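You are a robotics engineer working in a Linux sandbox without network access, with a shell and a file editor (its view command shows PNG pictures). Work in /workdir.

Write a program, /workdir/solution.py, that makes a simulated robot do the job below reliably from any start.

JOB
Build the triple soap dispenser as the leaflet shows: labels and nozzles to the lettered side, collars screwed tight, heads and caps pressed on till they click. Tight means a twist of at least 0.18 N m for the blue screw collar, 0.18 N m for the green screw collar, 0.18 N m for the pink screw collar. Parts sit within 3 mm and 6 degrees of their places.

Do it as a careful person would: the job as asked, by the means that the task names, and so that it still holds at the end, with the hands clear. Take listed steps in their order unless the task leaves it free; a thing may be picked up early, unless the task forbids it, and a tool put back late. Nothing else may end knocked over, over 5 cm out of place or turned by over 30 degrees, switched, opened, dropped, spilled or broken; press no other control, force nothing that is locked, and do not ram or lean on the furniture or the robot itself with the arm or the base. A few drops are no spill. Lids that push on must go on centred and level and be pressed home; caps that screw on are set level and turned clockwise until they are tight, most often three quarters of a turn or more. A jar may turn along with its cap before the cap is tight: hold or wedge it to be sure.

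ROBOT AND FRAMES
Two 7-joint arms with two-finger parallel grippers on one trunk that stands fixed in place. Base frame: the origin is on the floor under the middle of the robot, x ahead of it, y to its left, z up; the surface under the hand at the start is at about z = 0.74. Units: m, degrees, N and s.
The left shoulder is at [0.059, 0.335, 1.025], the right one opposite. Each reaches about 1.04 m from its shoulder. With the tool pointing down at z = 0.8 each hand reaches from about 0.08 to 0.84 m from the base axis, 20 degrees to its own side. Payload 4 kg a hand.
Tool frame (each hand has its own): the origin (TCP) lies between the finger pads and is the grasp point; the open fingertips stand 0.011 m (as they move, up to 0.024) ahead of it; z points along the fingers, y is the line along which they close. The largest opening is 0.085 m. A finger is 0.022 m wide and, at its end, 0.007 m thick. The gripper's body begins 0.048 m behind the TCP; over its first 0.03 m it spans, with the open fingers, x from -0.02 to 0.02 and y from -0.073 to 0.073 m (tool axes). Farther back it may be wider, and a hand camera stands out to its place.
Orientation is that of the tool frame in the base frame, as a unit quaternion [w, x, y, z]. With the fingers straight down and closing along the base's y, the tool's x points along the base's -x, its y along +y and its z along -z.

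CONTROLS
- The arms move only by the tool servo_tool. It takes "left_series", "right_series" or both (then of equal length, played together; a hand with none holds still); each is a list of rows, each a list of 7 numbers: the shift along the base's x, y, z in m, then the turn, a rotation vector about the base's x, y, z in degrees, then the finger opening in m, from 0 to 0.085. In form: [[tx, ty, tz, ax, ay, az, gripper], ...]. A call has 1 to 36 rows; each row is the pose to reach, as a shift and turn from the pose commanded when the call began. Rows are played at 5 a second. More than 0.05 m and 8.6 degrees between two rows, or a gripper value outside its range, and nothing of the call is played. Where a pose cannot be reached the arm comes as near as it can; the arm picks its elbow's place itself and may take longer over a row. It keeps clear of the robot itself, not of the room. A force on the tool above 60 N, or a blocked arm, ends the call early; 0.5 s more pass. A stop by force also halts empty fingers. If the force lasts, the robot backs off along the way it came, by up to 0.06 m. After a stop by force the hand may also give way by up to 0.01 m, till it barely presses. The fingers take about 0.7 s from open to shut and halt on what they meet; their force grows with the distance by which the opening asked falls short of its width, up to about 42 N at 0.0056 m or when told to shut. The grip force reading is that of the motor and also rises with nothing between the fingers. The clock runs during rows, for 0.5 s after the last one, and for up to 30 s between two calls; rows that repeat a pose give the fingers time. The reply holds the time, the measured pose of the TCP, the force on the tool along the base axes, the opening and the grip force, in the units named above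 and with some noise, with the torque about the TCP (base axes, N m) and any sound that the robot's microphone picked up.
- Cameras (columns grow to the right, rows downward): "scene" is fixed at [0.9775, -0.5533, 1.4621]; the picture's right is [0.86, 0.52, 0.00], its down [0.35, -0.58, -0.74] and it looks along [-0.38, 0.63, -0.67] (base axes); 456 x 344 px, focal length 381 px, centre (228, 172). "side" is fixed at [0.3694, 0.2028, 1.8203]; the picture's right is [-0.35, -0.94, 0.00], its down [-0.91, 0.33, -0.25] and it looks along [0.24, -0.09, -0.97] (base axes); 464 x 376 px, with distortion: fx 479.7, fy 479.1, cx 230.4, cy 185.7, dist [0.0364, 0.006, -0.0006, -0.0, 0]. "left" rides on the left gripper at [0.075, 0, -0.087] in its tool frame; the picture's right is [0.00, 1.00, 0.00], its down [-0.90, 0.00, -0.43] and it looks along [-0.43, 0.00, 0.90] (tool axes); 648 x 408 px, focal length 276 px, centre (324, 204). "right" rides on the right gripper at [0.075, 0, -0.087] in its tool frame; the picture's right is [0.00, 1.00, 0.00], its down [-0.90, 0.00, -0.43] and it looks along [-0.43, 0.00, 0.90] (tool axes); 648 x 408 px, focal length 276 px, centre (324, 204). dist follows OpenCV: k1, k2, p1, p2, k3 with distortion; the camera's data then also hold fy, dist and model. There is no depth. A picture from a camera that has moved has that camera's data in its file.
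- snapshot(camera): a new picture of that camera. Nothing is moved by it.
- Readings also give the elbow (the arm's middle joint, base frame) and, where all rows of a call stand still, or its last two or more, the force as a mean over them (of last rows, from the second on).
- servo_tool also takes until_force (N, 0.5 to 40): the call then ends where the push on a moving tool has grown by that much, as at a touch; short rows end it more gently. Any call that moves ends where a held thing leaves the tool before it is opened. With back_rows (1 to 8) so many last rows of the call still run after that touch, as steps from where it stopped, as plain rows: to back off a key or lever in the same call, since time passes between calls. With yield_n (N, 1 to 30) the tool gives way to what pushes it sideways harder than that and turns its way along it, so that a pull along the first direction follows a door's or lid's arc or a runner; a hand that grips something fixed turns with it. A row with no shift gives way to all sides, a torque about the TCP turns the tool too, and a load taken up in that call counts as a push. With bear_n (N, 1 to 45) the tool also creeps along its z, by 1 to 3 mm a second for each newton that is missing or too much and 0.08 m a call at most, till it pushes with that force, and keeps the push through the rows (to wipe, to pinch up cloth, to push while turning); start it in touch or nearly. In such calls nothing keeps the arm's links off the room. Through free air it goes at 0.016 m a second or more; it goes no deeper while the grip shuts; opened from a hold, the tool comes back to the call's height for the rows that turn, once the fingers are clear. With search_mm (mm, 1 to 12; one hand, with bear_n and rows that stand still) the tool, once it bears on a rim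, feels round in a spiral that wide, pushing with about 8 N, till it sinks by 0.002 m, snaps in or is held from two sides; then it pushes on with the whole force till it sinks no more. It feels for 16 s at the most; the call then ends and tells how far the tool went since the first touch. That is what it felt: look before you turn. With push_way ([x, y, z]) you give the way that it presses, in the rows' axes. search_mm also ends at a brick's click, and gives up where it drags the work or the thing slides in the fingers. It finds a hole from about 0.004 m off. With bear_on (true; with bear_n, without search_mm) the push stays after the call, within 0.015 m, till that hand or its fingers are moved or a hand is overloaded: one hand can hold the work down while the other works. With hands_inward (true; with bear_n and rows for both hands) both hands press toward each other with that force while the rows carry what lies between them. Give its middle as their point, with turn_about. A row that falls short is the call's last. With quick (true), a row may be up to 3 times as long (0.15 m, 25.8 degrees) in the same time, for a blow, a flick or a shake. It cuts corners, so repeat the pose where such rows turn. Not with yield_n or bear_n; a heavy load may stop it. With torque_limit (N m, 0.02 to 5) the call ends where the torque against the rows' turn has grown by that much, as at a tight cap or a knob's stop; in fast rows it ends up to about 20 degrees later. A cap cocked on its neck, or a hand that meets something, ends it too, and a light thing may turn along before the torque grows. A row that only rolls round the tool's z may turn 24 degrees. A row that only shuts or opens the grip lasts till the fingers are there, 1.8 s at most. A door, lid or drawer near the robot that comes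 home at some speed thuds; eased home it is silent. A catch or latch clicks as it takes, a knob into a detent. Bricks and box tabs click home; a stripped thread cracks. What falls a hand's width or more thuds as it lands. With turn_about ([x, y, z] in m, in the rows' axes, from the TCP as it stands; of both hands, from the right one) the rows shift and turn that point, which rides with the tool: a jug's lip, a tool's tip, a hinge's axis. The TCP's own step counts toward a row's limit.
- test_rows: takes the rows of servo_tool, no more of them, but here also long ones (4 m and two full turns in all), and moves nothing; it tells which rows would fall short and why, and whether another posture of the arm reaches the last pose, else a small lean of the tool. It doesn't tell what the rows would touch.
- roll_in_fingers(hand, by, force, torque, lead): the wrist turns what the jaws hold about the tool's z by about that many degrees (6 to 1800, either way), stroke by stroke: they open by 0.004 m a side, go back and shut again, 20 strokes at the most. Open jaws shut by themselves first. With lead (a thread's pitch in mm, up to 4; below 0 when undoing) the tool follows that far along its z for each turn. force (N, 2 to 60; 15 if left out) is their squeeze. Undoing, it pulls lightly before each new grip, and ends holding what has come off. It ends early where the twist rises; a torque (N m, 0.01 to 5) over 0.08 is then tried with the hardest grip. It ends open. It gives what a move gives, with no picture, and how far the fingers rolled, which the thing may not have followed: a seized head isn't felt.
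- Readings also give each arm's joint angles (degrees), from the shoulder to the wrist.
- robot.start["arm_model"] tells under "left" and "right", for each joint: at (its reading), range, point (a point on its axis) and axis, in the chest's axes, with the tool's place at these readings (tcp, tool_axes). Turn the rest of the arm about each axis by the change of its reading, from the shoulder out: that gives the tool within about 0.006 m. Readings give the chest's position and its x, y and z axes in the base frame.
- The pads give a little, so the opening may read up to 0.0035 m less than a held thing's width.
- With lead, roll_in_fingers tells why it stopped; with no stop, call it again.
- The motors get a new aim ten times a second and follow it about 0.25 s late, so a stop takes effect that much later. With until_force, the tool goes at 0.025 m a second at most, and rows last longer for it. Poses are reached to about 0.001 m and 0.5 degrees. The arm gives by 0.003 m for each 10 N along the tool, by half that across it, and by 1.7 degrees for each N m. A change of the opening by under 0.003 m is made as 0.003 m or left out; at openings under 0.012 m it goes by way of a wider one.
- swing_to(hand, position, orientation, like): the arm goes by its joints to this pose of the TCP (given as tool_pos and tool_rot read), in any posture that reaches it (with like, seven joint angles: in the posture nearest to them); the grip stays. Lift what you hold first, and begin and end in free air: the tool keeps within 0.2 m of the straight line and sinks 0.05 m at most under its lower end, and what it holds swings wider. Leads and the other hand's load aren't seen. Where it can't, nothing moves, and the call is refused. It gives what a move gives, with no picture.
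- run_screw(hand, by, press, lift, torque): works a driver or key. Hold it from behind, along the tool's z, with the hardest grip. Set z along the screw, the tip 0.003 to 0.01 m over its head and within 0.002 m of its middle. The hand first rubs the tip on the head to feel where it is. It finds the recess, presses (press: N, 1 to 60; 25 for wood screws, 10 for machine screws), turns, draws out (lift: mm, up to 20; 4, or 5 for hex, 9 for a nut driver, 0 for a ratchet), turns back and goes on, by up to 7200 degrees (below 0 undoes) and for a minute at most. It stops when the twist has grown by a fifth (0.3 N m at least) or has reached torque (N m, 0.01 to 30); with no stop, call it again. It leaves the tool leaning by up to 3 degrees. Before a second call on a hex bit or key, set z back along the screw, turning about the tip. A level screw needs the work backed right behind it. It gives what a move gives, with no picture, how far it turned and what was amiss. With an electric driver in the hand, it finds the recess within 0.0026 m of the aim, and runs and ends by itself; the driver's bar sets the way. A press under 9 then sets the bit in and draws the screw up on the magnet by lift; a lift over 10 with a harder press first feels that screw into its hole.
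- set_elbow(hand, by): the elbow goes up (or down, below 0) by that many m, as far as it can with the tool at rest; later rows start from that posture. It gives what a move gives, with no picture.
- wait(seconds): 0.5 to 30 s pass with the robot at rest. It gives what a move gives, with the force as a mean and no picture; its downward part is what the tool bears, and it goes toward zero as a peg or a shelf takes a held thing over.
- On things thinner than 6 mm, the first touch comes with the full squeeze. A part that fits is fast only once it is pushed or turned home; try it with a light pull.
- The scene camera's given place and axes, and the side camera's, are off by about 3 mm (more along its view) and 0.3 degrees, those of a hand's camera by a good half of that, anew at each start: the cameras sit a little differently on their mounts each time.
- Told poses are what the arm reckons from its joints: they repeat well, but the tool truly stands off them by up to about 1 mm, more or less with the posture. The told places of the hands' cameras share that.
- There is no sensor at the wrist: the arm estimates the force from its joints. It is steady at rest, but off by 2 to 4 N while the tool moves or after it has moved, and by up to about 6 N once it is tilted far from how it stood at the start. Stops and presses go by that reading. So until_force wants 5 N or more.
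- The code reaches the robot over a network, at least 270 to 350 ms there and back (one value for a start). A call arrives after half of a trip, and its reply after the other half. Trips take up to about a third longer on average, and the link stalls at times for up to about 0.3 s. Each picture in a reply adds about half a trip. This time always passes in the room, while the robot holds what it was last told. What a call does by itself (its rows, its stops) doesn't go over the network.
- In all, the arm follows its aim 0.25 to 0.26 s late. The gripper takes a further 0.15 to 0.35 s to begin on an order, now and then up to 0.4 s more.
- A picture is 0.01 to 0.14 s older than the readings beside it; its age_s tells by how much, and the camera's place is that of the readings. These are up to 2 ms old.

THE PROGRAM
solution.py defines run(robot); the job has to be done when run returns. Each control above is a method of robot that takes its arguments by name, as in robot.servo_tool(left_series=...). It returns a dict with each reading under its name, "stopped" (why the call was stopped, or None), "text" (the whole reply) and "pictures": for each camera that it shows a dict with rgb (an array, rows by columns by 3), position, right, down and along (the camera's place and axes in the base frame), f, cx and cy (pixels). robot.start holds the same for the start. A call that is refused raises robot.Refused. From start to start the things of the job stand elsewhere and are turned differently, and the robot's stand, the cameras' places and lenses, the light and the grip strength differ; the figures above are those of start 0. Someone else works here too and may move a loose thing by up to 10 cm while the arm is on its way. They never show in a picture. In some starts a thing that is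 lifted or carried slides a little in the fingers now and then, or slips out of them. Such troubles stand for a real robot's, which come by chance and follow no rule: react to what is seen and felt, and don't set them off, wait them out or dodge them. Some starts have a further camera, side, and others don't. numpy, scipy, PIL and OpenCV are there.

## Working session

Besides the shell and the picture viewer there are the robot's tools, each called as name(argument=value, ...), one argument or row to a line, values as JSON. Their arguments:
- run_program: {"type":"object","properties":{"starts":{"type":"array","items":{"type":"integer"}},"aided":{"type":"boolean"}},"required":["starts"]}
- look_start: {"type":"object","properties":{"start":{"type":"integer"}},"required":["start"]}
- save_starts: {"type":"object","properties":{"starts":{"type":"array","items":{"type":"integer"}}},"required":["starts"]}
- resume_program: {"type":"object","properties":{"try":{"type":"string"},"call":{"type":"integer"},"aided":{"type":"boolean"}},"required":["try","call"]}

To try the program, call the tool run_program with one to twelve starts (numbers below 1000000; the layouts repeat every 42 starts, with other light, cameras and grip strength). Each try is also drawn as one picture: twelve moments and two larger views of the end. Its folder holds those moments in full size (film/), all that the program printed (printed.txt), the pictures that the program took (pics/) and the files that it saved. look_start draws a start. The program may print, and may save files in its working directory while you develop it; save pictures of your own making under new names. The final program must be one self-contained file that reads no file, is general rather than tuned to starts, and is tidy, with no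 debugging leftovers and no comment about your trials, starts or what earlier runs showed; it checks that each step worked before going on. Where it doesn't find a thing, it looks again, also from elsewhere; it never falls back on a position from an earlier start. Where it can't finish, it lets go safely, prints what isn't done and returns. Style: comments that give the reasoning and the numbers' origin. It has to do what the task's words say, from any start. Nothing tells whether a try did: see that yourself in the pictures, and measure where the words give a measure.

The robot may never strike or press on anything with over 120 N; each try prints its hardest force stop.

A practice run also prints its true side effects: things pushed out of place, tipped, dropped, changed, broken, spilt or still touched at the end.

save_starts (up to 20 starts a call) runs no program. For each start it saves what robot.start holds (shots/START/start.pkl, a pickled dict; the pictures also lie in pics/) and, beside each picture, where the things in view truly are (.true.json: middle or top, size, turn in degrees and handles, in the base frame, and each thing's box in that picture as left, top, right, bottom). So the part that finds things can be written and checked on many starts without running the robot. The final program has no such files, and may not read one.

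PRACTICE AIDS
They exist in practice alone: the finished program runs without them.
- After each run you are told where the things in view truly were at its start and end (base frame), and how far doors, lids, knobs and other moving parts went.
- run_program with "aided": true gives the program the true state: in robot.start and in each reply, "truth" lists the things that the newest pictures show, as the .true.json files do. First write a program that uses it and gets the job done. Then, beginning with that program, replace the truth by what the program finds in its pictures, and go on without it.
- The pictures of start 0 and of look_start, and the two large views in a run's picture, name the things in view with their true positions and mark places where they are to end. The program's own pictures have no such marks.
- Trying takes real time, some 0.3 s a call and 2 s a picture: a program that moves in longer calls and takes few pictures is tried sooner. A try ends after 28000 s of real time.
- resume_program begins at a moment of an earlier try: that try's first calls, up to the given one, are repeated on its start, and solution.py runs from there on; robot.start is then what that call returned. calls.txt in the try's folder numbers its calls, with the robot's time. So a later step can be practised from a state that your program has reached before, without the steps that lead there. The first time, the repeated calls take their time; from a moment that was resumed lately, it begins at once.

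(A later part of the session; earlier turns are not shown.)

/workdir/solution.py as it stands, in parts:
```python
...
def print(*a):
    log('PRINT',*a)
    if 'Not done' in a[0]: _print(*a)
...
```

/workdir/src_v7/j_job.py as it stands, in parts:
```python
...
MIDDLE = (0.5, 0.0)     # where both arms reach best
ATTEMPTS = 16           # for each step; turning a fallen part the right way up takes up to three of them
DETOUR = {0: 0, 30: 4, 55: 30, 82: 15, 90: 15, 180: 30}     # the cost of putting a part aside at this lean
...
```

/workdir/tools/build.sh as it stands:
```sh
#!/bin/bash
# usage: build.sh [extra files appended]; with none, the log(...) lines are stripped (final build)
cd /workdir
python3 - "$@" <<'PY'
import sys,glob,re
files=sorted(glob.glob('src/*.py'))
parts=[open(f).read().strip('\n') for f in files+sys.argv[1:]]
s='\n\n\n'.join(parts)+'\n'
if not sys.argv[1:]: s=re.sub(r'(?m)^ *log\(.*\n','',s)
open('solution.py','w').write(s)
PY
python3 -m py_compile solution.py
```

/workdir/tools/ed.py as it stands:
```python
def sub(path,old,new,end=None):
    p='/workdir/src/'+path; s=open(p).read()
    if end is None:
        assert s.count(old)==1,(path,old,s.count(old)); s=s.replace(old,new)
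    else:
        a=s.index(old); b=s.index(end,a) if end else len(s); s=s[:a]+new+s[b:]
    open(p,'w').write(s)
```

run_program(
  starts=[100,102,104,106,108,110,112,114,116,118],
  aided=true,
)

```text
start 100: the program ran to its end; ended at 595 s after 295 calls; force stops 0; side effects: none; picture: runs/042_start100/film.png
truly, at the start (base frame, m): dispenser stand middle [0.568, 0.045, 0.796], turned -88.0 degrees; blue dispenser bottle middle [0.707, 0.169, 0.796], turned -37.0 degrees; pump insert middle [0.71, -0.13, 0.812], turned -104.0 degrees; green dispenser bottle middle [0.552, 0.532, 0.796], turned 15.0 degrees; pump insert middle [0.698, -0.179, 0.812], turned -104.0 degrees; pink dispenser bottle middle [0.466, 0.083, 0.796], turned 84.0 degrees; pump insert middle [0.687, -0.228, 0.812], turned -104.0 degrees; yoke plate middle [0.516, 0.341, 0.758], turned -91.0 degrees; blue screw collar middle [0.699, -0.013, 0.749], turned -127.0 degrees; blue pump head middle [0.548, -0.19, 0.75], turned 71.0 degrees; green screw collar middle [0.661, -0.373, 0.749], turned 166.0 degrees; green pump head middle [0.393, -0.085, 0.75], turned -21.0 degrees; pink screw collar middle [0.843, -0.249, 0.749], turned -137.0 degrees; pink pump head middle [0.46, -0.001, 0.75], turned 96.0 degrees; lock cap middle [0.74, 0.294, 0.749], turned 59.0 degrees; lock cap middle [0.418, 0.145, 0.749], turned -3.0 degrees
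truly, at the end (base frame, m): dispenser stand middle [0.568, 0.045, 0.796], turned -88.0 degrees; blue dispenser bottle middle [0.566, 0.114, 0.804], turned -88.0 degrees; pump insert middle [0.71, -0.13, 0.812], turned -104.0 degrees; green dispenser bottle middle [0.568, 0.045, 0.804], turned -88.0 degrees; pump insert middle [0.698, -0.179, 0.812], turned -104.0 degrees; pink dispenser bottle middle [0.57, -0.022, 0.804], turned -88.0 degrees; pump insert middle [0.687, -0.228, 0.812], turned -104.0 degrees; yoke plate middle [0.568, 0.045, 0.838], turned -89.0 degrees; blue screw collar middle [0.699, -0.013, 0.749], turned -127.0 degrees; blue pump head middle [0.548, -0.19, 0.75], turned 71.0 degrees; green screw collar middle [0.661, -0.373, 0.749], turned 166.0 degrees; green pump head middle [0.393, -0.085, 0.75], turned -21.0 degrees; pink screw collar middle [0.843, -0.249, 0.749], turned -137.0 degrees; pink pump head middle [0.46, -0.001, 0.75], turned 96.0 degrees; lock cap middle [0.418, 0.145, 0.749], turned -3.0 degrees; yoke rest middle [0.517, 0.34, 0.747], turned -91.0 degrees
t 594.4 fitted 4

start 102: the program ran to its end; ended at 445 s after 250 calls; force stops 0; side effects: none; picture: runs/042_start102/film.png
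truly, at the start (base frame, m): dispenser stand middle [0.674, 0.098, 0.796], turned 83.0 degrees; blue dispenser bottle middle [0.538, 0.156, 0.796], turned -146.0 degrees; pump insert middle [0.75, -0.207, 0.812], turned -103.0 degrees; green dispenser bottle middle [0.706, 0.404, 0.796], turned -133.0 degrees; pump insert middle [0.739, -0.256, 0.812], turned -103.0 degrees; pink dispenser bottle middle [0.775, 0.256, 0.796], turned 79.0 degrees; pump insert middle [0.728, -0.305, 0.812], turned -103.0 degrees; yoke plate middle [0.563, 0.334, 0.758], turned -83.0 degrees; blue screw collar middle [0.578, -0.127, 0.749], turned -8.0 degrees; blue pump head middle [0.477, -0.084, 0.75], turned -60.0 degrees; green screw collar middle [0.623, -0.254, 0.749], turned 103.0 degrees; green pump head middle [0.462, -0.381, 0.75], turned 111.0 degrees; pink screw collar middle [0.507, 0.036, 0.749], turned -133.0 degrees; pink pump head middle [0.54, -0.282, 0.75], turned 81.0 degrees; lock cap middle [0.399, 0.275, 0.749], turned 168.0 degrees; lock cap middle [0.637, 0.38, 0.749], turned 105.0 degrees
truly, at the end (base frame, m): dispenser stand middle [0.674, 0.098, 0.796], turned 83.0 degrees; blue dispenser bottle middle [0.667, 0.031, 0.804], turned 85.0 degrees; pump insert middle [0.75, -0.207, 0.812], turned -103.0 degrees; green dispenser bottle middle [0.675, 0.099, 0.804], turned 83.0 degrees; pump insert middle [0.739, -0.256, 0.812], turned -103.0 degrees; pink dispenser bottle middle [0.682, 0.166, 0.804], turned 82.0 degrees; pump insert middle [0.728, -0.305, 0.812], turned -103.0 degrees; yoke plate middle [0.675, 0.099, 0.838], turned 84.0 degrees; blue screw collar middle [0.578, -0.127, 0.749], turned -8.0 degrees; blue pump head middle [0.477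, -0.084, 0.75], turned -60.0 degrees; green screw collar middle [0.623, -0.254, 0.749], turned 103.0 degrees; green pump head middle [0.462, -0.381, 0.75], turned 111.0 degrees; pink screw collar middle [0.507, 0.036, 0.749], turned -133.0 degrees; pink pump head middle [0.54, -0.282, 0.75], turned 81.0 degrees; lock cap middle [0.399, 0.275, 0.749], turned 168.0 degrees; lock cap middle [0.637, 0.38, 0.749], turned 105.0 degrees
t 444.6 fitted 4

start 104: the program ran to its end; ended at 785 s after 358 calls; force stops 0; side effects: none; picture: runs/042_start104/film.png
truly, at the start (base frame, m): dispenser stand middle [0.54, -0.043, 0.796], turned -91.0 degrees; blue dispenser bottle middle [0.695, 0.201, 0.796], turned 163.0 degrees; pump insert middle [0.598, -0.26, 0.812], turned -86.0 degrees; green dispenser bottle middle [0.677, 0.369, 0.796], turned 22.0 degrees; pump insert middle [0.601, -0.309, 0.812], turned -86.0 degrees; pink dispenser bottle middle [0.635, -0.157, 0.796], turned -55.0 degrees; pump insert middle [0.604, -0.359, 0.812], turned -86.0 degrees; yoke plate middle [0.556, 0.27, 0.758], turned -78.0 degrees; blue screw collar middle [0.663, -0.034, 0.749], turned 108.0 degrees; blue pump head middle [0.404, -0.389, 0.75], turned 121.0 degrees; green screw collar middle [0.493, -0.289, 0.749], turned -141.0 degrees; green pump head middle [0.519, -0.42, 0.75], turned -163.0 degrees; pink screw collar middle [0.738, -0.163, 0.749], turned -68.0 degrees; pink pump head middle [0.445, -0.037, 0.75], turned 61.0 degrees; lock cap middle [0.44, 0.274, 0.749], turned -111.0 degrees; lock cap middle [0.417, 0.026, 0.749], turned 57.0 degrees
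truly, at the end (base frame, m): dispenser stand middle [0.54, -0.043, 0.796], turned -91.0 degrees; blue dispenser bottle middle [0.54, 0.024, 0.804], turned -91.0 degrees; pump insert middle [0.598, -0.26, 0.812], turned -86.0 degrees; green dispenser bottle middle [0.54, -0.044, 0.804], turned -90.0 degrees; pump insert middle [0.601, -0.309, 0.812], turned -86.0 degrees; pink dispenser bottle middle [0.54, -0.112, 0.804], turned -91.0 degrees; pump insert middle [0.604, -0.359, 0.812], turned -86.0 degrees; yoke plate middle [0.54, -0.043, 0.838], turned -91.0 degrees; blue screw collar middle [0.663, -0.034, 0.749], turned 108.0 degrees; blue pump head middle [0.404, -0.389, 0.75], turned 121.0 degrees; green screw collar middle [0.493, -0.289, 0.749], turned -141.0 degrees; green pump head middle [0.519, -0.42, 0.75], turned -163.0 degrees; pink screw collar middle [0.738, -0.163, 0.749], turned -68.0 degrees; pink pump head middle [0.387, 0.002, 0.75], turned 58.0 degrees; lock cap middle [0.44, 0.274, 0.749], turned -111.0 degrees; lock cap middle [0.401, -0.209, 0.749], turned 27.0 degrees
t 784.5 fitted 4

start 106: the program ran to its end; ended at 603 s after 312 calls; force stops 0; side effects: none; picture: runs/042_start106/film.png
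truly, at the start (base frame, m): dispenser stand middle [0.479, 0.081, 0.796], turned -173.0 degrees; blue dispenser bottle middle [0.585, 0.214, 0.796], turned 138.0 degrees; pump insert middle [0.521, -0.287, 0.812], turned -84.0 degrees; green dispenser bottle middle [0.323, 0.44, 0.796], turned -88.0 degrees; pump insert middle [0.527, -0.336, 0.812], turned -84.0 degrees; pink dispenser bottle middle [0.277, 0.094, 0.796], turned 76.0 degrees; pump insert middle [0.532, -0.386, 0.812], turned -84.0 degrees; yoke plate middle [0.404, 0.283, 0.758], turned -90.0 degrees; blue screw collar middle [0.59, -0.463, 0.749], turned 129.0 degrees; blue pump head middle [0.437, -0.108, 0.75], turned -141.0 degrees; green screw collar middle [0.58, -0.107, 0.749], turned 126.0 degrees; green pump head middle [0.399, -0.299, 0.75], turned -82.0 degrees; pink screw collar middle [0.331, -0.193, 0.749], turned 58.0 degrees; pink pump head middle [0.331, -0.485, 0.75], turned 24.0 degrees; lock cap middle [0.271, 0.24, 0.749], turned 64.0 degrees; lock cap middle [0.553, 0.442, 0.749], turned -141.0 degrees
truly, at the end (base frame, m): dispenser stand middle [0.479, 0.081, 0.796], turned -173.0 degrees; blue dispenser bottle middle [0.547, 0.089, 0.804], turned -173.0 degrees; pump insert middle [0.521, -0.287, 0.812], turned -84.0 degrees; green dispenser bottle middle [0.479, 0.081, 0.804], turned -172.0 degrees; pump insert middle [0.527, -0.336, 0.812], turned -84.0 degrees; pink dispenser bottle middle [0.411, 0.073, 0.804], turned -174.0 degrees; pump insert middle [0.532, -0.386, 0.812], turned -84.0 degrees; yoke plate middle [0.48, 0.081, 0.838], turned -173.0 degrees; blue screw collar middle [0.59, -0.463, 0.749], turned 129.0 degrees; blue pump head middle [0.437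, -0.108, 0.75], turned -141.0 degrees; green screw collar middle [0.58, -0.107, 0.749], turned 126.0 degrees; green pump head middle [0.399, -0.299, 0.75], turned -82.0 degrees; pink screw collar middle [0.331, -0.193, 0.749], turned 58.0 degrees; pink pump head middle [0.331, -0.485, 0.75], turned 24.0 degrees; lock cap middle [0.271, 0.24, 0.749], turned 64.0 degrees; lock cap middle [0.553, 0.442, 0.749], turned -141.0 degrees
t 602.8 fitted 4

start 108: the program ran to its end; ended at 552 s after 275 calls; force stops 0; side effects: none; picture: runs/042_start108/film.png
truly, at the start (base frame, m): dispenser stand middle [0.666, -0.121, 0.796], turned -117.0 degrees; blue dispenser bottle middle [0.476, -0.017, 0.796], turned -99.0 degrees; pump insert middle [0.688, -0.324, 0.812], turned -75.0 degrees; green dispenser bottle middle [0.414, 0.202, 0.796], turned 146.0 degrees; pump insert middle [0.702, -0.372, 0.812], turned -75.0 degrees; pink dispenser bottle middle [0.69, 0.07, 0.796], turned -46.0 degrees; pump insert middle [0.715, -0.42, 0.812], turned -75.0 degrees; yoke plate middle [0.521, 0.195, 0.758], turned -91.0 degrees; blue screw collar middle [0.486, -0.517, 0.749], turned 104.0 degrees; blue pump head middle [0.461, -0.402, 0.75], turned 4.0 degrees; green screw collar middle [0.43, -0.208, 0.749], turned -90.0 degrees; green pump head middle [0.415, 0.093, 0.75], turned 6.0 degrees; pink screw collar middle [0.402, -0.396, 0.749], turned -70.0 degrees; pink pump head middle [0.605, -0.444, 0.75], turned -30.0 degrees; lock cap middle [0.54, -0.131, 0.749], turned 7.0 degrees; lock cap middle [0.61, 0.266, 0.749], turned -52.0 degrees
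truly, at the end (base frame, m): dispenser stand middle [0.666, -0.121, 0.796], turned -117.0 degrees; blue dispenser bottle middle [0.697, -0.061, 0.804], turned -117.0 degrees; pump insert middle [0.688, -0.324, 0.812], turned -75.0 degrees; green dispenser bottle middle [0.666, -0.122, 0.804], turned -116.0 degrees; pump insert middle [0.702, -0.372, 0.812], turned -75.0 degrees; pink dispenser bottle middle [0.634, -0.182, 0.804], turned -117.0 degrees; pump insert middle [0.715, -0.42, 0.812], turned -75.0 degrees; yoke plate middle [0.666, -0.121, 0.838], turned -117.0 degrees; blue screw collar middle [0.486, -0.517, 0.749], turned 104.0 degrees; blue pump head middle [0.461, -0.402, 0.75], turned 4.0 degrees; green screw collar middle [0.43, -0.208, 0.749], turned -90.0 degrees; green pump head middle [0.415, 0.093, 0.75], turned 6.0 degrees; pink screw collar middle [0.402, -0.396, 0.749], turned -70.0 degrees; pink pump head middle [0.605, -0.444, 0.75], turned -30.0 degrees; lock cap middle [0.496, -0.102, 0.749], turned 14.0 degrees; lock cap middle [0.61, 0.266, 0.749], turned -52.0 degrees
t 552.1 fitted 4

start 110: the program ran to its end; ended at 503 s after 249 calls; force stops 0; side effects: none; picture: runs/042_start110/film.png
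truly, at the start (base frame, m): dispenser stand middle [0.54, 0.052, 0.796], turned -149.0 degrees; blue dispenser bottle middle [0.651, 0.356, 0.796], turned -160.0 degrees; pump insert middle [0.61, -0.149, 0.812], turned -112.0 degrees; green dispenser bottle middle [0.368, 0.464, 0.796], turned 55.0 degrees; pump insert middle [0.591, -0.195, 0.812], turned -112.0 degrees; pink dispenser bottle middle [0.578, 0.456, 0.796], turned 25.0 degrees; pump insert middle [0.573, -0.241, 0.812], turned -112.0 degrees; yoke plate middle [0.478, 0.418, 0.758], turned -95.0 degrees; blue screw collar middle [0.359, -0.046, 0.749], turned -42.0 degrees; blue pump head middle [0.396, -0.136, 0.75], turned -107.0 degrees; green screw collar middle [0.426, -0.39, 0.749], turned 49.0 degrees; green pump head middle [0.426, -0.279, 0.75], turned -5.0 degrees; pink screw collar middle [0.527, 0.201, 0.749], turned -125.0 degrees; pink pump head middle [0.337, -0.237, 0.75], turned 50.0 degrees; lock cap middle [0.381, 0.203, 0.749], turned -116.0 degrees; lock cap middle [0.377, 0.142, 0.749], turned 150.0 degrees
truly, at the end (base frame, m): dispenser stand middle [0.54, 0.052, 0.796], turned -149.0 degrees; blue dispenser bottle middle [0.598, 0.089, 0.804], turned -149.0 degrees; pump insert middle [0.61, -0.149, 0.812], turned -112.0 degrees; green dispenser bottle middle [0.54, 0.053, 0.804], turned -149.0 degrees; pump insert middle [0.591, -0.195, 0.812], turned -112.0 degrees; pink dispenser bottle middle [0.482, 0.017, 0.804], turned -149.0 degrees; pump insert middle [0.573, -0.241, 0.812], turned -112.0 degrees; yoke plate middle [0.54, 0.052, 0.838], turned -148.0 degrees; blue screw collar middle [0.359, -0.046, 0.749], turned -42.0 degrees; blue pump head middle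 [0.396, -0.136, 0.75], turned -107.0 degrees; green screw collar middle [0.426, -0.39, 0.749], turned 49.0 degrees; green pump head middle [0.426, -0.279, 0.75], turned -5.0 degrees; pink screw collar middle [0.527, 0.201, 0.749], turned -125.0 degrees; pink pump head middle [0.337, -0.237, 0.75], turned 50.0 degrees; lock cap middle [0.381, 0.203, 0.749], turned -116.0 degrees; lock cap middle [0.377, 0.142, 0.749], turned 150.0 degrees
t 503.0 fitted 4

start 112: the program ran to its end; ended at 417 s after 226 calls; force stops 0; side effects: none; picture: runs/042_start112/film.png
truly, at the start (base frame, m): dispenser stand middle [0.453, 0.022, 0.796], turned -157.0 degrees; blue dispenser bottle middle [0.611, 0.277, 0.796], turned 101.0 degrees; pump insert middle [0.597, -0.234, 0.812], turned -88.0 degrees; green dispenser bottle middle [0.479, 0.44, 0.796], turned -8.0 degrees; pump insert middle [0.599, -0.283, 0.812], turned -88.0 degrees; pink dispenser bottle middle [0.558, 0.198, 0.796], turned -122.0 degrees; pump insert middle [0.6, -0.333, 0.812], turned -88.0 degrees; yoke plate middle [0.427, 0.266, 0.758], turned -84.0 degrees; blue screw collar middle [0.506, -0.22, 0.749], turned -50.0 degrees; blue pump head middle [0.457, -0.395, 0.75], turned 67.0 degrees; green screw collar middle [0.346, -0.292, 0.749], turned -86.0 degrees; green pump head middle [0.775, -0.369, 0.75], turned -28.0 degrees; pink screw collar middle [0.468, -0.115, 0.749], turned 149.0 degrees; pink pump head middle [0.436, -0.284, 0.75], turned 160.0 degrees; lock cap middle [0.532, 0.332, 0.749], turned 116.0 degrees; lock cap middle [0.64, 0.434, 0.749], turned -28.0 degrees
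truly, at the end (base frame, m): dispenser stand middle [0.453, 0.022, 0.796], turned -157.0 degrees; blue dispenser bottle middle [0.516, 0.048, 0.804], turned -157.0 degrees; pump insert middle [0.597, -0.234, 0.812], turned -88.0 degrees; green dispenser bottle middle [0.452, 0.022, 0.804], turned -157.0 degrees; pump insert middle [0.599, -0.283, 0.812], turned -88.0 degrees; pink dispenser bottle middle [0.39, -0.004, 0.804], turned -157.0 degrees; pump insert middle [0.6, -0.333, 0.812], turned -88.0 degrees; yoke plate middle [0.453, 0.022, 0.838], turned -157.0 degrees; blue screw collar middle [0.506, -0.22, 0.749], turned -50.0 degrees; blue pump head middle [0.457, -0.395, 0.75], turned 67.0 degrees; green screw collar middle [0.346, -0.292, 0.749], turned -86.0 degrees; green pump head middle [0.775, -0.369, 0.75], turned -28.0 degrees; pink screw collar middle [0.468, -0.115, 0.749], turned 149.0 degrees; pink pump head middle [0.436, -0.284, 0.75], turned 160.0 degrees; lock cap middle [0.532, 0.332, 0.749], turned 116.0 degrees; lock cap middle [0.64, 0.434, 0.749], turned -28.0 degrees
t 416.7 fitted 4

start 114: the program ran to its end; ended at 520 s after 258 calls; force stops 0; side effects: none; picture: runs/042_start114/film.png
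truly, at the start (base frame, m): dispenser stand middle [0.534, 0.041, 0.796], turned -26.0 degrees; blue dispenser bottle middle [0.658, 0.379, 0.796], turned 156.0 degrees; pump insert middle [0.718, -0.177, 0.812], turned -96.0 degrees; green dispenser bottle middle [0.564, 0.524, 0.796], turned -94.0 degrees; pump insert middle [0.712, -0.227, 0.812], turned -96.0 degrees; pink dispenser bottle middle [0.468, 0.489, 0.796], turned -56.0 degrees; pump insert middle [0.706, -0.276, 0.812], turned -96.0 degrees; yoke plate middle [0.548, 0.297, 0.758], turned -101.0 degrees; blue screw collar middle [0.742, 0.055, 0.749], turned -12.0 degrees; blue pump head middle [0.485, -0.12, 0.75], turned 92.0 degrees; green screw collar middle [0.802, -0.115, 0.749], turned 95.0 degrees; green pump head middle [0.624, -0.24, 0.75], turned 87.0 degrees; pink screw collar middle [0.668, 0.215, 0.749], turned -54.0 degrees; pink pump head middle [0.587, -0.316, 0.75], turned 78.0 degrees; lock cap middle [0.747, 0.131, 0.749], turned -57.0 degrees; lock cap middle [0.723, 0.258, 0.749], turned -125.0 degrees
truly, at the end (base frame, m): dispenser stand middle [0.534, 0.041, 0.796], turned -26.0 degrees; blue dispenser bottle middle [0.473, 0.071, 0.804], turned -26.0 degrees; pump insert middle [0.718, -0.177, 0.812], turned -96.0 degrees; green dispenser bottle middle [0.534, 0.04, 0.804], turned -26.0 degrees; pump insert middle [0.712, -0.227, 0.812], turned -96.0 degrees; pink dispenser bottle middle [0.596, 0.01, 0.804], turned -26.0 degrees; pump insert middle [0.706, -0.276, 0.812], turned -96.0 degrees; yoke plate middle [0.534, 0.041, 0.838], turned 154.0 degrees; blue screw collar middle [0.742, 0.055, 0.749], turned -12.0 degrees; blue pump head middle [0.442, -0.136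, 0.749], turned -142.0 degrees; green screw collar middle [0.802, -0.115, 0.749], turned 95.0 degrees; green pump head middle [0.624, -0.24, 0.75], turned 87.0 degrees; pink screw collar middle [0.668, 0.215, 0.749], turned -54.0 degrees; pink pump head middle [0.587, -0.316, 0.75], turned 78.0 degrees; lock cap middle [0.747, 0.131, 0.749], turned -57.0 degrees; lock cap middle [0.723, 0.258, 0.749], turned -125.0 degrees
t 520.3 fitted 4

start 116: the program ran to its end; ended at 630 s after 314 calls; force stops 0; side effects: none; picture: runs/042_start116/film.png
truly, at the start (base frame, m): dispenser stand middle [0.542, 0.091, 0.796], turned -83.0 degrees; blue dispenser bottle middle [0.435, 0.085, 0.796], turned -153.0 degrees; pump insert middle [0.615, -0.141, 0.812], turned -103.0 degrees; green dispenser bottle middle [0.563, 0.287, 0.796], turned 170.0 degrees; pump insert middle [0.603, -0.19, 0.812], turned -103.0 degrees; pink dispenser bottle middle [0.3, 0.118, 0.796], turned -31.0 degrees; pump insert middle [0.592, -0.238, 0.812], turned -103.0 degrees; yoke plate middle [0.393, 0.382, 0.758], turned -63.0 degrees; blue screw collar middle [0.648, 0.137, 0.749], turned -57.0 degrees; blue pump head middle [0.378, -0.038, 0.75], turned -166.0 degrees; green screw collar middle [0.28, -0.301, 0.749], turned 96.0 degrees; green pump head middle [0.437, -0.209, 0.75], turned -123.0 degrees; pink screw collar middle [0.567, -0.338, 0.749], turned 11.0 degrees; pink pump head middle [0.289, -0.117, 0.75], turned -150.0 degrees; lock cap middle [0.429, 0.018, 0.749], turned -141.0 degrees; lock cap middle [0.282, 0.336, 0.749], turned -100.0 degrees
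truly, at the end (base frame, m): dispenser stand middle [0.542, 0.091, 0.796], turned -83.0 degrees; blue dispenser bottle middle [0.534, 0.158, 0.804], turned -84.0 degrees; pump insert middle [0.615, -0.141, 0.812], turned -103.0 degrees; green dispenser bottle middle [0.542, 0.091, 0.804], turned -84.0 degrees; pump insert middle [0.603, -0.19, 0.812], turned -103.0 degrees; pink dispenser bottle middle [0.55, 0.023, 0.804], turned -81.0 degrees; pump insert middle [0.592, -0.238, 0.812], turned -103.0 degrees; yoke plate middle [0.542, 0.091, 0.838], turned -83.0 degrees; blue screw collar middle [0.461, -0.111, 0.749], turned -29.0 degrees; blue pump head middle [0.378, -0.038, 0.75], turned -166.0 degrees; green screw collar middle [0.28, -0.301, 0.749], turned 96.0 degrees; green pump head middle [0.437, -0.209, 0.75], turned -123.0 degrees; pink screw collar middle [0.567, -0.338, 0.749], turned 11.0 degrees; pink pump head middle [0.289, -0.117, 0.75], turned -150.0 degrees; lock cap middle [0.429, 0.018, 0.749], turned -141.0 degrees; lock cap middle [0.282, 0.336, 0.749], turned -100.0 degrees
t 629.9 fitted 4

start 118: the program ran to its end; ended at 528 s after 262 calls; force stops 0; side effects: none; picture: runs/042_start118/film.png
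truly, at the start (base frame, m): dispenser stand middle [0.619, -0.021, 0.796], turned -93.0 degrees; blue dispenser bottle middle [0.505, 0.095, 0.796], turned 139.0 degrees; pump insert middle [0.74, -0.262, 0.812], turned -101.0 degrees; green dispenser bottle middle [0.742, 0.079, 0.796], turned -39.0 degrees; pump insert middle [0.73, -0.311, 0.812], turned -101.0 degrees; pink dispenser bottle middle [0.711, 0.186, 0.796], turned -108.0 degrees; pump insert middle [0.72, -0.36, 0.812], turned -101.0 degrees; yoke plate middle [0.501, 0.315, 0.758], turned -96.0 degrees; blue screw collar middle [0.448, -0.296, 0.749], turned 99.0 degrees; blue pump head middle [0.409, -0.139, 0.75], turned 42.0 degrees; green screw collar middle [0.513, -0.369, 0.749], turned -98.0 degrees; green pump head middle [0.603, -0.329, 0.75], turned 47.0 degrees; pink screw collar middle [0.526, -0.046, 0.749], turned 136.0 degrees; pink pump head middle [0.398, -0.371, 0.75], turned 63.0 degrees; lock cap middle [0.376, 0.113, 0.749], turned 69.0 degrees; lock cap middle [0.422, 0.202, 0.749], turned 69.0 degrees
truly, at the end (base frame, m): dispenser stand middle [0.619, -0.021, 0.796], turned -93.0 degrees; blue dispenser bottle middle [0.623, 0.047, 0.804], turned -93.0 degrees; pump insert middle [0.74, -0.262, 0.812], turned -101.0 degrees; green dispenser bottle middle [0.619, -0.021, 0.804], turned -92.0 degrees; pump insert middle [0.73, -0.311, 0.812], turned -101.0 degrees; pink dispenser bottle middle [0.616, -0.089, 0.804], turned -93.0 degrees; pump insert middle [0.72, -0.36, 0.812], turned -101.0 degrees; yoke plate middle [0.619, -0.02, 0.838], turned -93.0 degrees; blue screw collar middle [0.448, -0.296, 0.749], turned 99.0 degrees; blue pump head middle [0.409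, -0.139, 0.75], turned 42.0 degrees; green screw collar middle [0.513, -0.369, 0.749], turned -98.0 degrees; green pump head middle [0.603, -0.329, 0.75], turned 47.0 degrees; pink screw collar middle [0.526, -0.046, 0.749], turned 136.0 degrees; pink pump head middle [0.398, -0.371, 0.75], turned 63.0 degrees; lock cap middle [0.376, 0.113, 0.749], turned 69.0 degrees; lock cap middle [0.425, 0.166, 0.749], turned 78.0 degrees
t 527.5 fitted 4
```

```bash
cd /workdir && for d in runs/042_*; do echo "== $d"; awk '/DROP case/{f=1} f' $d/log.txt | grep -E "DROP|FOUND|TAKE|DRAG|PRINT|SET DOWN|yoke rest|FITTED|TOUCH" | grep -v "dropped\|All parts" | cut -c1-105; done
```

```text
== runs/042_start100
   401 DROP case 1 0.019 0.038 11
   405 PRINT Setback: stopped in row 5 (left hand): the held thing left the tool; the commanded pose is n
   429 FOUND yoke [0.533 0.266 0.769] 5
   429 yoke rest 0.62 0.82 [0.515 0.34 ]
   464 TAKE yoke right cost 4.2 tilt -16 -20 lean 5 2 roll 148 64
   509 SET DOWN -1.3
   533 FOUND yoke [ 0.521 -0.45   0.745] 0
   533 TAKE yoke right cost 4.0 tilt 0 0 lean 0 0 roll 256 305
   585 TOUCH 0 1.0 [-0.6  0.4] [-0.8 -0.8  3.3]
   589 FITTED yoke [0. 0.] 0.0 False
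== runs/042_start102
   323 DROP case 0 0.041 -0.032 -1
   356 FOUND yoke [0.498 0.296 0.745] 0
   356 yoke rest 0.87 0.69 [0.561 0.334]
   385 TAKE yoke left cost 5.7 tilt 0 0 lean 0 0 roll 113 278
   436 TOUCH 0 -0.2 [-0.2  0.1] [-0.1  0.2  2.1]
   441 FITTED yoke [0. 0.] 0.0 False
== runs/042_start104
   316 DROP case 1 -0.044 -0.032 -8
   357 FOUND yoke [0.45  0.007 0.768] 12
   357 refit yoke rest [-2.7 -2.6 -0.3] 0.84 117
   388 TAKE cap right cost 3.4 tilt 10 10 lean 0 0 roll 81 91
   416 PRINT Setback: something is in the way of the hand
   444 TAKE cap right cost 3.0 tilt -10 -10 lean 0 0 roll 261 270
   465 PRINT Setback: something is in the way of the hand
   496 TAKE cap left cost 2.9 tilt 0 0 lean 0 0 roll 11 28
   531 PRINT Setback: something is in the way of the hand
   560 TAKE cap left cost 3.0 tilt 0 0 lean 0 0 roll 191 178
   596 SET DOWN 0.4
   624 FOUND cap [ 0.4   -0.21   0.751] 0
   624 DRAG yoke left 0 [0.453 0.003 0.768] [-0.03  -0.052  0.   ]
   681 FOUND yoke [ 0.419 -0.04   0.745] 0
   681 refit yoke rest [ 0.5 -0.3  0.4] 0.64 170
   681 TAKE yoke left cost 5.1 tilt -10 -10 lean 0 0 roll 119 129
   698 PRINT Setback: the pink head is not where it was
   725 FOUND pink head [0.377 0.007 0.753] 0
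   725 TAKE yoke left cost 4.3 tilt 0 0 lean 0 0 roll 298 308
   775 TOUCH 0 0.4 [0.1 1. ] [0.5 1.5 1.3]
   780 FITTED yoke [0. 0.] 0.0 False
== runs/042_start106
   454 DROP case 1 -0.006 0.024 -3
   522 FOUND yoke [0.454 0.082 0.867] 0
   522 refit yoke rest [-3.1 -0.6  0.2] 0.66 177
   551 TAKE yoke left cost 2.6 tilt 0 0 lean 0 0 roll 217 218
   594 TOUCH 0 1.0 [0.2 0.3] [-1.7 -0.2  2.9]
   599 FITTED yoke [0. 0.] 0.0 False
== runs/042_start108
   298 DROP case 1 -0.022 0.001 11
   400 FOUND yoke [ 0.571 -0.093  0.745] 0
   400 refit yoke rest [0.4 1.9 0. ] 1.0 51
   436 TAKE yoke right cost 6.0 tilt 0 0 lean 0 0 roll 146 132
   447 PRINT Setback: the cap is not where it was
   497 FOUND cap [ 0.495 -0.102  0.751] 0
   497 TAKE yoke right cost 10.2 tilt -10 -10 lean 0 0 roll 146 133
   543 TOUCH 0 0.1 [0.3 0.2] [-0.3 -1.2  1.6]
   548 FITTED yoke [0. 0.] 0.0 False
== runs/042_start110
   310 DROP case 0 -0.041 -0.033 -2
   345 FOUND yoke [0.442 0.457 0.754] 22
   345 yoke rest 0.79 0.64 [0.479 0.418]
   380 TAKE yoke left cost 4.5 tilt 10 10 lean 22 22 roll 60 61
   415 SET DOWN -0.5
   440 FOUND yoke [0.641 0.31  0.745] 0
   440 yoke rest 0.64 0.69 [0.478 0.417]
   440 TAKE yoke left cost 3.4 tilt 0 0 lean 0 0 roll 63 62
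   494 TOUCH 0 0.3 [0.2 0.1] [1.  0.3 3.8]
   499 FITTED yoke [0. 0.] 0.0 False
== runs/042_start112
   303 DROP case 0 0.033 -0.006 1
   335 FOUND yoke [0.459 0.275 0.759] 0
   335 yoke rest 0.79 0.69 [0.425 0.266]
   364 TAKE yoke left cost 3.9 tilt 0 0 lean 0 0 roll 105 62
   408 TOUCH 0 0.2 [-0.  -0.3] [ 0.9  0.4 -0.3]
   413 FITTED yoke [0. 0.] 0.0 False
== runs/042_start114
   348 DROP case 1 0.032 -0.024 -6
   392 FOUND yoke [ 0.483 -0.091  0.745] 0
   422 TAKE yoke right cost 4.8 tilt 0 0 lean 0 0 roll 252 251
   436 PRINT Setback: the blue head is not where it was
   463 FOUND blue head [ 0.45  -0.126  0.752] 90
   463 TAKE yoke right cost 4.8 tilt 0 0 lean 0 0 roll 72 71
   510 TOUCH 0 0.4 [-0.   0.2] [ 1.  -0.7  2.8]
   515 FITTED yoke [ 0. -0.] 0.0 False
== runs/042_start116
   351 DROP case 1 -0.014 0.024 7
   387 FOUND yoke [0.605 0.129 0.745] 0
   387 refit yoke rest [-3.8 -2.  -0. ] 0.78 95
   417 TAKE blue collar left cost 2.9 tilt -10 -10 lean 0 0 roll 17 16
   427 PRINT Setback: the blue collar is not where it was
   458 FOUND blue collar [0.672 0.141 0.75 ] 0
   458 TAKE blue collar left cost 2.8 tilt -20 -20 lean 0 0 roll 201 237
   489 SET DOWN -0.2
   519 FOUND blue collar [ 0.461 -0.11   0.75 ] 0
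   519 DRAG yoke left -10 [0.604 0.129 0.745] [ 0.03  -0.052  0.   ]
   564 FOUND yoke [0.636 0.077 0.745] 0
   564 refit yoke rest [-0.3  0.4 -0. ] 0.68 150
   564 TAKE yoke right cost 9.3 tilt -20 -20 lean 0 0 roll 106 110
   620 TOUCH 0 -0.4 [0.1 0.2] [-0.8  0.8 -0.5]
   624 FITTED yoke [-0.  0.] 0.0 False
== runs/042_start118
   321 DROP case 0 -0.041 -0.01 -12
   356 FOUND yoke [0.453 0.339 0.754] 20
   356 yoke rest 0.72 0.77 [0.504 0.313]
   392 DRAG yoke left 10 [0.453 0.339 0.754] [-0.03   0.052  0.   ]
   440 FOUND yoke [0.425 0.389 0.745] 0
   440 yoke rest 0.82 0.61 [0.505 0.312]
   440 TAKE yoke left cost 4.4 tilt 10 10 lean 0 0 roll 242 295
   450 PRINT Setback: the cap is not where it was
   475 FOUND cap [0.425 0.167 0.751] 0
   475 TAKE yoke left cost 4.4 tilt -10 -10 lean 0 0 roll 62 115
   518 TOUCH 0 0.2 [0.  0.7] [0.9 1.7 3.3]
   523 FITTED yoke [-0.  0.] 0.0 False
```

```bash
cd /workdir && export OMP_NUM_THREADS=1 OPENBLAS_NUM_THREADS=1 && cat tools/planall.py; python3 - <<'E'
exec(open('/workdir/tools/ed.py').read())
sub('j_job.py','''ATTEMPTS = 16           # for each step; turning a fallen part the right way up takes up to three of them''','''ATTEMPTS = 24           # for each step; turning a fallen part the right way up takes up to three of them''')
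E
(timeout 500 python3 tools/planall.py $(seq 0 2 41) > /tmp/pa0.txt 2>&1 &) ; timeout 500 python3 tools/planall.py $(seq 1 2 41) > /tmp/pa1.txt 2>&1; sleep 20; cat /tmp/pa0.txt /tmp/pa1.txt | cut -c1-170
```

```text
import sys; sys.path.insert(0,'/workdir/tools')
from lib import *
import lib
class Rob:
    Refused=KeyError
    def __init__(s,st): s.start=st
class Rm:
    cloud=np.zeros((0,3))
    def __init__(s,front): s.front=front
    def inside(s,xy): return np.minimum(xy[...,0]-s.front,xy[...,1]+.7)
    def free(s,xy): return np.minimum(np.minimum(xy[...,0]-s.front,s.front+.44-xy[...,0]),.65-abs(xy[...,1]))
def job_for(s):
    job=Job(Rob(start(s))); b=job.bench; P=parts_from_truth(truth(s))
    b.stand.pose=P['stand'].pose; b.stand.front_known=True; b.rack.pose=P['rack'].pose; b.trestle.pose=P['trestle'].pose; n={}
    for p in b.loose:
        k=p.name
        if k in('cap','insert'): n[k]=n.get(k,-1)+1; k+=str(n[k])
        p.pose=P[k].pose; p.front_known=True
    b.room=Rm(min(p.cloud[:,0].min() for p in b.standing())-.02)
    return job
def desc(plan):
    p=plan.part; return f"{p.name} {plan.arm.side[0]} c{plan.cost:.0f} t{tool_tilt(p.pose@plan.hold):.0f}>{tool_tilt(plan.end@plan.hold):.0f} l{lean_of(p.pose):.0f}>{lean_of(plan.end):.0f}"
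if __name__=='__main__':
  for s in map(int,sys.argv[1:]):
    job=job_for(s); b=job.bench; out=[]; t=time.time()
    try:
      for step in job.steps:
        for _ in range(4):
            plan,direct=job.choose(step); p=plan.part
            if not direct or plan.cost>6: out.append(('' if direct else 'ASIDE ')+desc(plan))
            p.pose=plan.end; p.racked=False
            if direct: b.loose.remove(p); b.fitted.append(p); break
        else: out.append('LOOP')
        if p.kind is COLLAR: job.stroke_for(p); p.pose=shifted(p.pose,z=-.0053)
    except Stuck as e: out.append('STUCK '+str(e))
    if out: print(s,f'{time.time()-t:.0f}s','; '.join(out))
0 10s insert r c7 t30>30 l0>0
4 16s ASIDE pink bottle l c1 t-20>-20 l0>0; pink bottle l c6 t10>10 l0>0
14 13s yoke l c7 t-20>-20 l0>0; insert l c7 t30>30 l0>0; insert l c8 t-30>-30 l0>0; insert l c9 t-38>-38 l0>0; ASIDE blue collar r c9 t-10>-10 l0>0; ASIDE blue head r c8 
18 11s insert r c6 t-20>-20 l0>0; insert r c7 t-30>-30 l0>0; green head r c6 t-20>-20 l0>0
30 14s green collar l c8 t-45>-45 l0>0
36 13s blue head l c7 t-30>-30 l0>0
7 15s green head r c13 t-38>-38 l0>0
13 12s insert r c7 t-20>-20 l0>0; pink head l c10 t-45>-45 l0>0
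17 15s blue bottle r c6 t-38>-38 l0>0; pink head r c7 t-10>-10 l0>0
21 10s pink head r c6 t-30>-30 l0>0
23 41s ASIDE green collar r c6 t7>7 l0>0
29 11s insert r c7 t-20>-20 l0>0; pink head r c6 t-38>-38 l0>0
33 10s yoke r c8 t-20>-20 l0>0
```

```bash
cd /workdir && rm -rf src_v8 && cp -r src src_v8 && tools/build.sh && md5sum solution.py && wc -l solution.py && awk 'length>120' solution.py | wc -l && grep -n -i -E "log\(|truth|pickle|open\(|debug|trial run|earlier run|start [0-9]|todo|imwrite|\bruns?\b [0-9]" solution.py; grep -n "print(" solution.py; sed -n 1,26p solution.py; python3 - <<'E'
import ast,re,collections
s=open('/workdir/solution.py').read(); t=ast.parse(s)
names=collections.Counter(re.findall(r'[A-Za-z_]\w*',s))
print('unused defs:',[n.name for n in ast.walk(t) if isinstance(n,(ast.FunctionDef,ast.ClassDef)) and names[n.name]==1])
print('unused names:',sorted({n.id for n in ast.walk(t) if isinstance(n,ast.Name) and isinstance(n.ctx,ast.Store) and names[n.id]==1}))
for f in ast.walk(t):
    if isinstance(f,ast.FunctionDef):
        st={n.id for n in ast.walk(f) if isinstance(n,ast.Name) and isinstance(n.ctx,ast.Store)}
        ld={n.id for n in ast.walk(f) if isinstance(n,ast.Name) and isinstance(n.ctx,ast.Load)}
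        if st-ld-{'_'}: print(f.name,st-ld-{'_'})
E
```

```text
c64e95cb1e47fe0def869b9f50d9f7d9  solution.py
2422 solution.py
0
1969:                print(f"Setback: {why}")
2320:            print(f"Not done: the {part.name} is on, but points {off:.0f} degrees off the lettered side.")
2419:        print("All parts are fitted.")
2421:        print(f"Stopped: {why}. Not done: {', '.join(step.name for step in job.to_do())}.")
"""Builds the triple soap dispenser in the leaflet's order: three bottles into the stand, the yoke, its
two lock caps, three pump inserts, three screw collars and three pump heads.

The fits leave under a millimetre of play, so all seeing is done from close by with the hands' cameras,
which are first calibrated on the parts. From the top down, the file holds:

    shapes      models of the parts and the gripper
    seeing      fits a shape to its edges in pictures
    finding     spots parts by their colour, standing or fallen, and tells their labelled side
    Arm         turns poses into rows, and keeps the joints out of their dead ends
    choosing    picks arm, grip and route
    Bench       knows where everything is, and looks again when that is in doubt
    Job         takes each part, sets it in, presses or screws it home, checks it, and mends setbacks
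"""
import contextlib
import copy
import functools
import itertools
import math

import cv2
import numpy as np
from scipy.ndimage import gaussian_filter1d
from scipy.spatial import KDTree
from scipy.spatial.transform import Rotation

unused defs: []
unused names: []
likely_moves {'row'}
```

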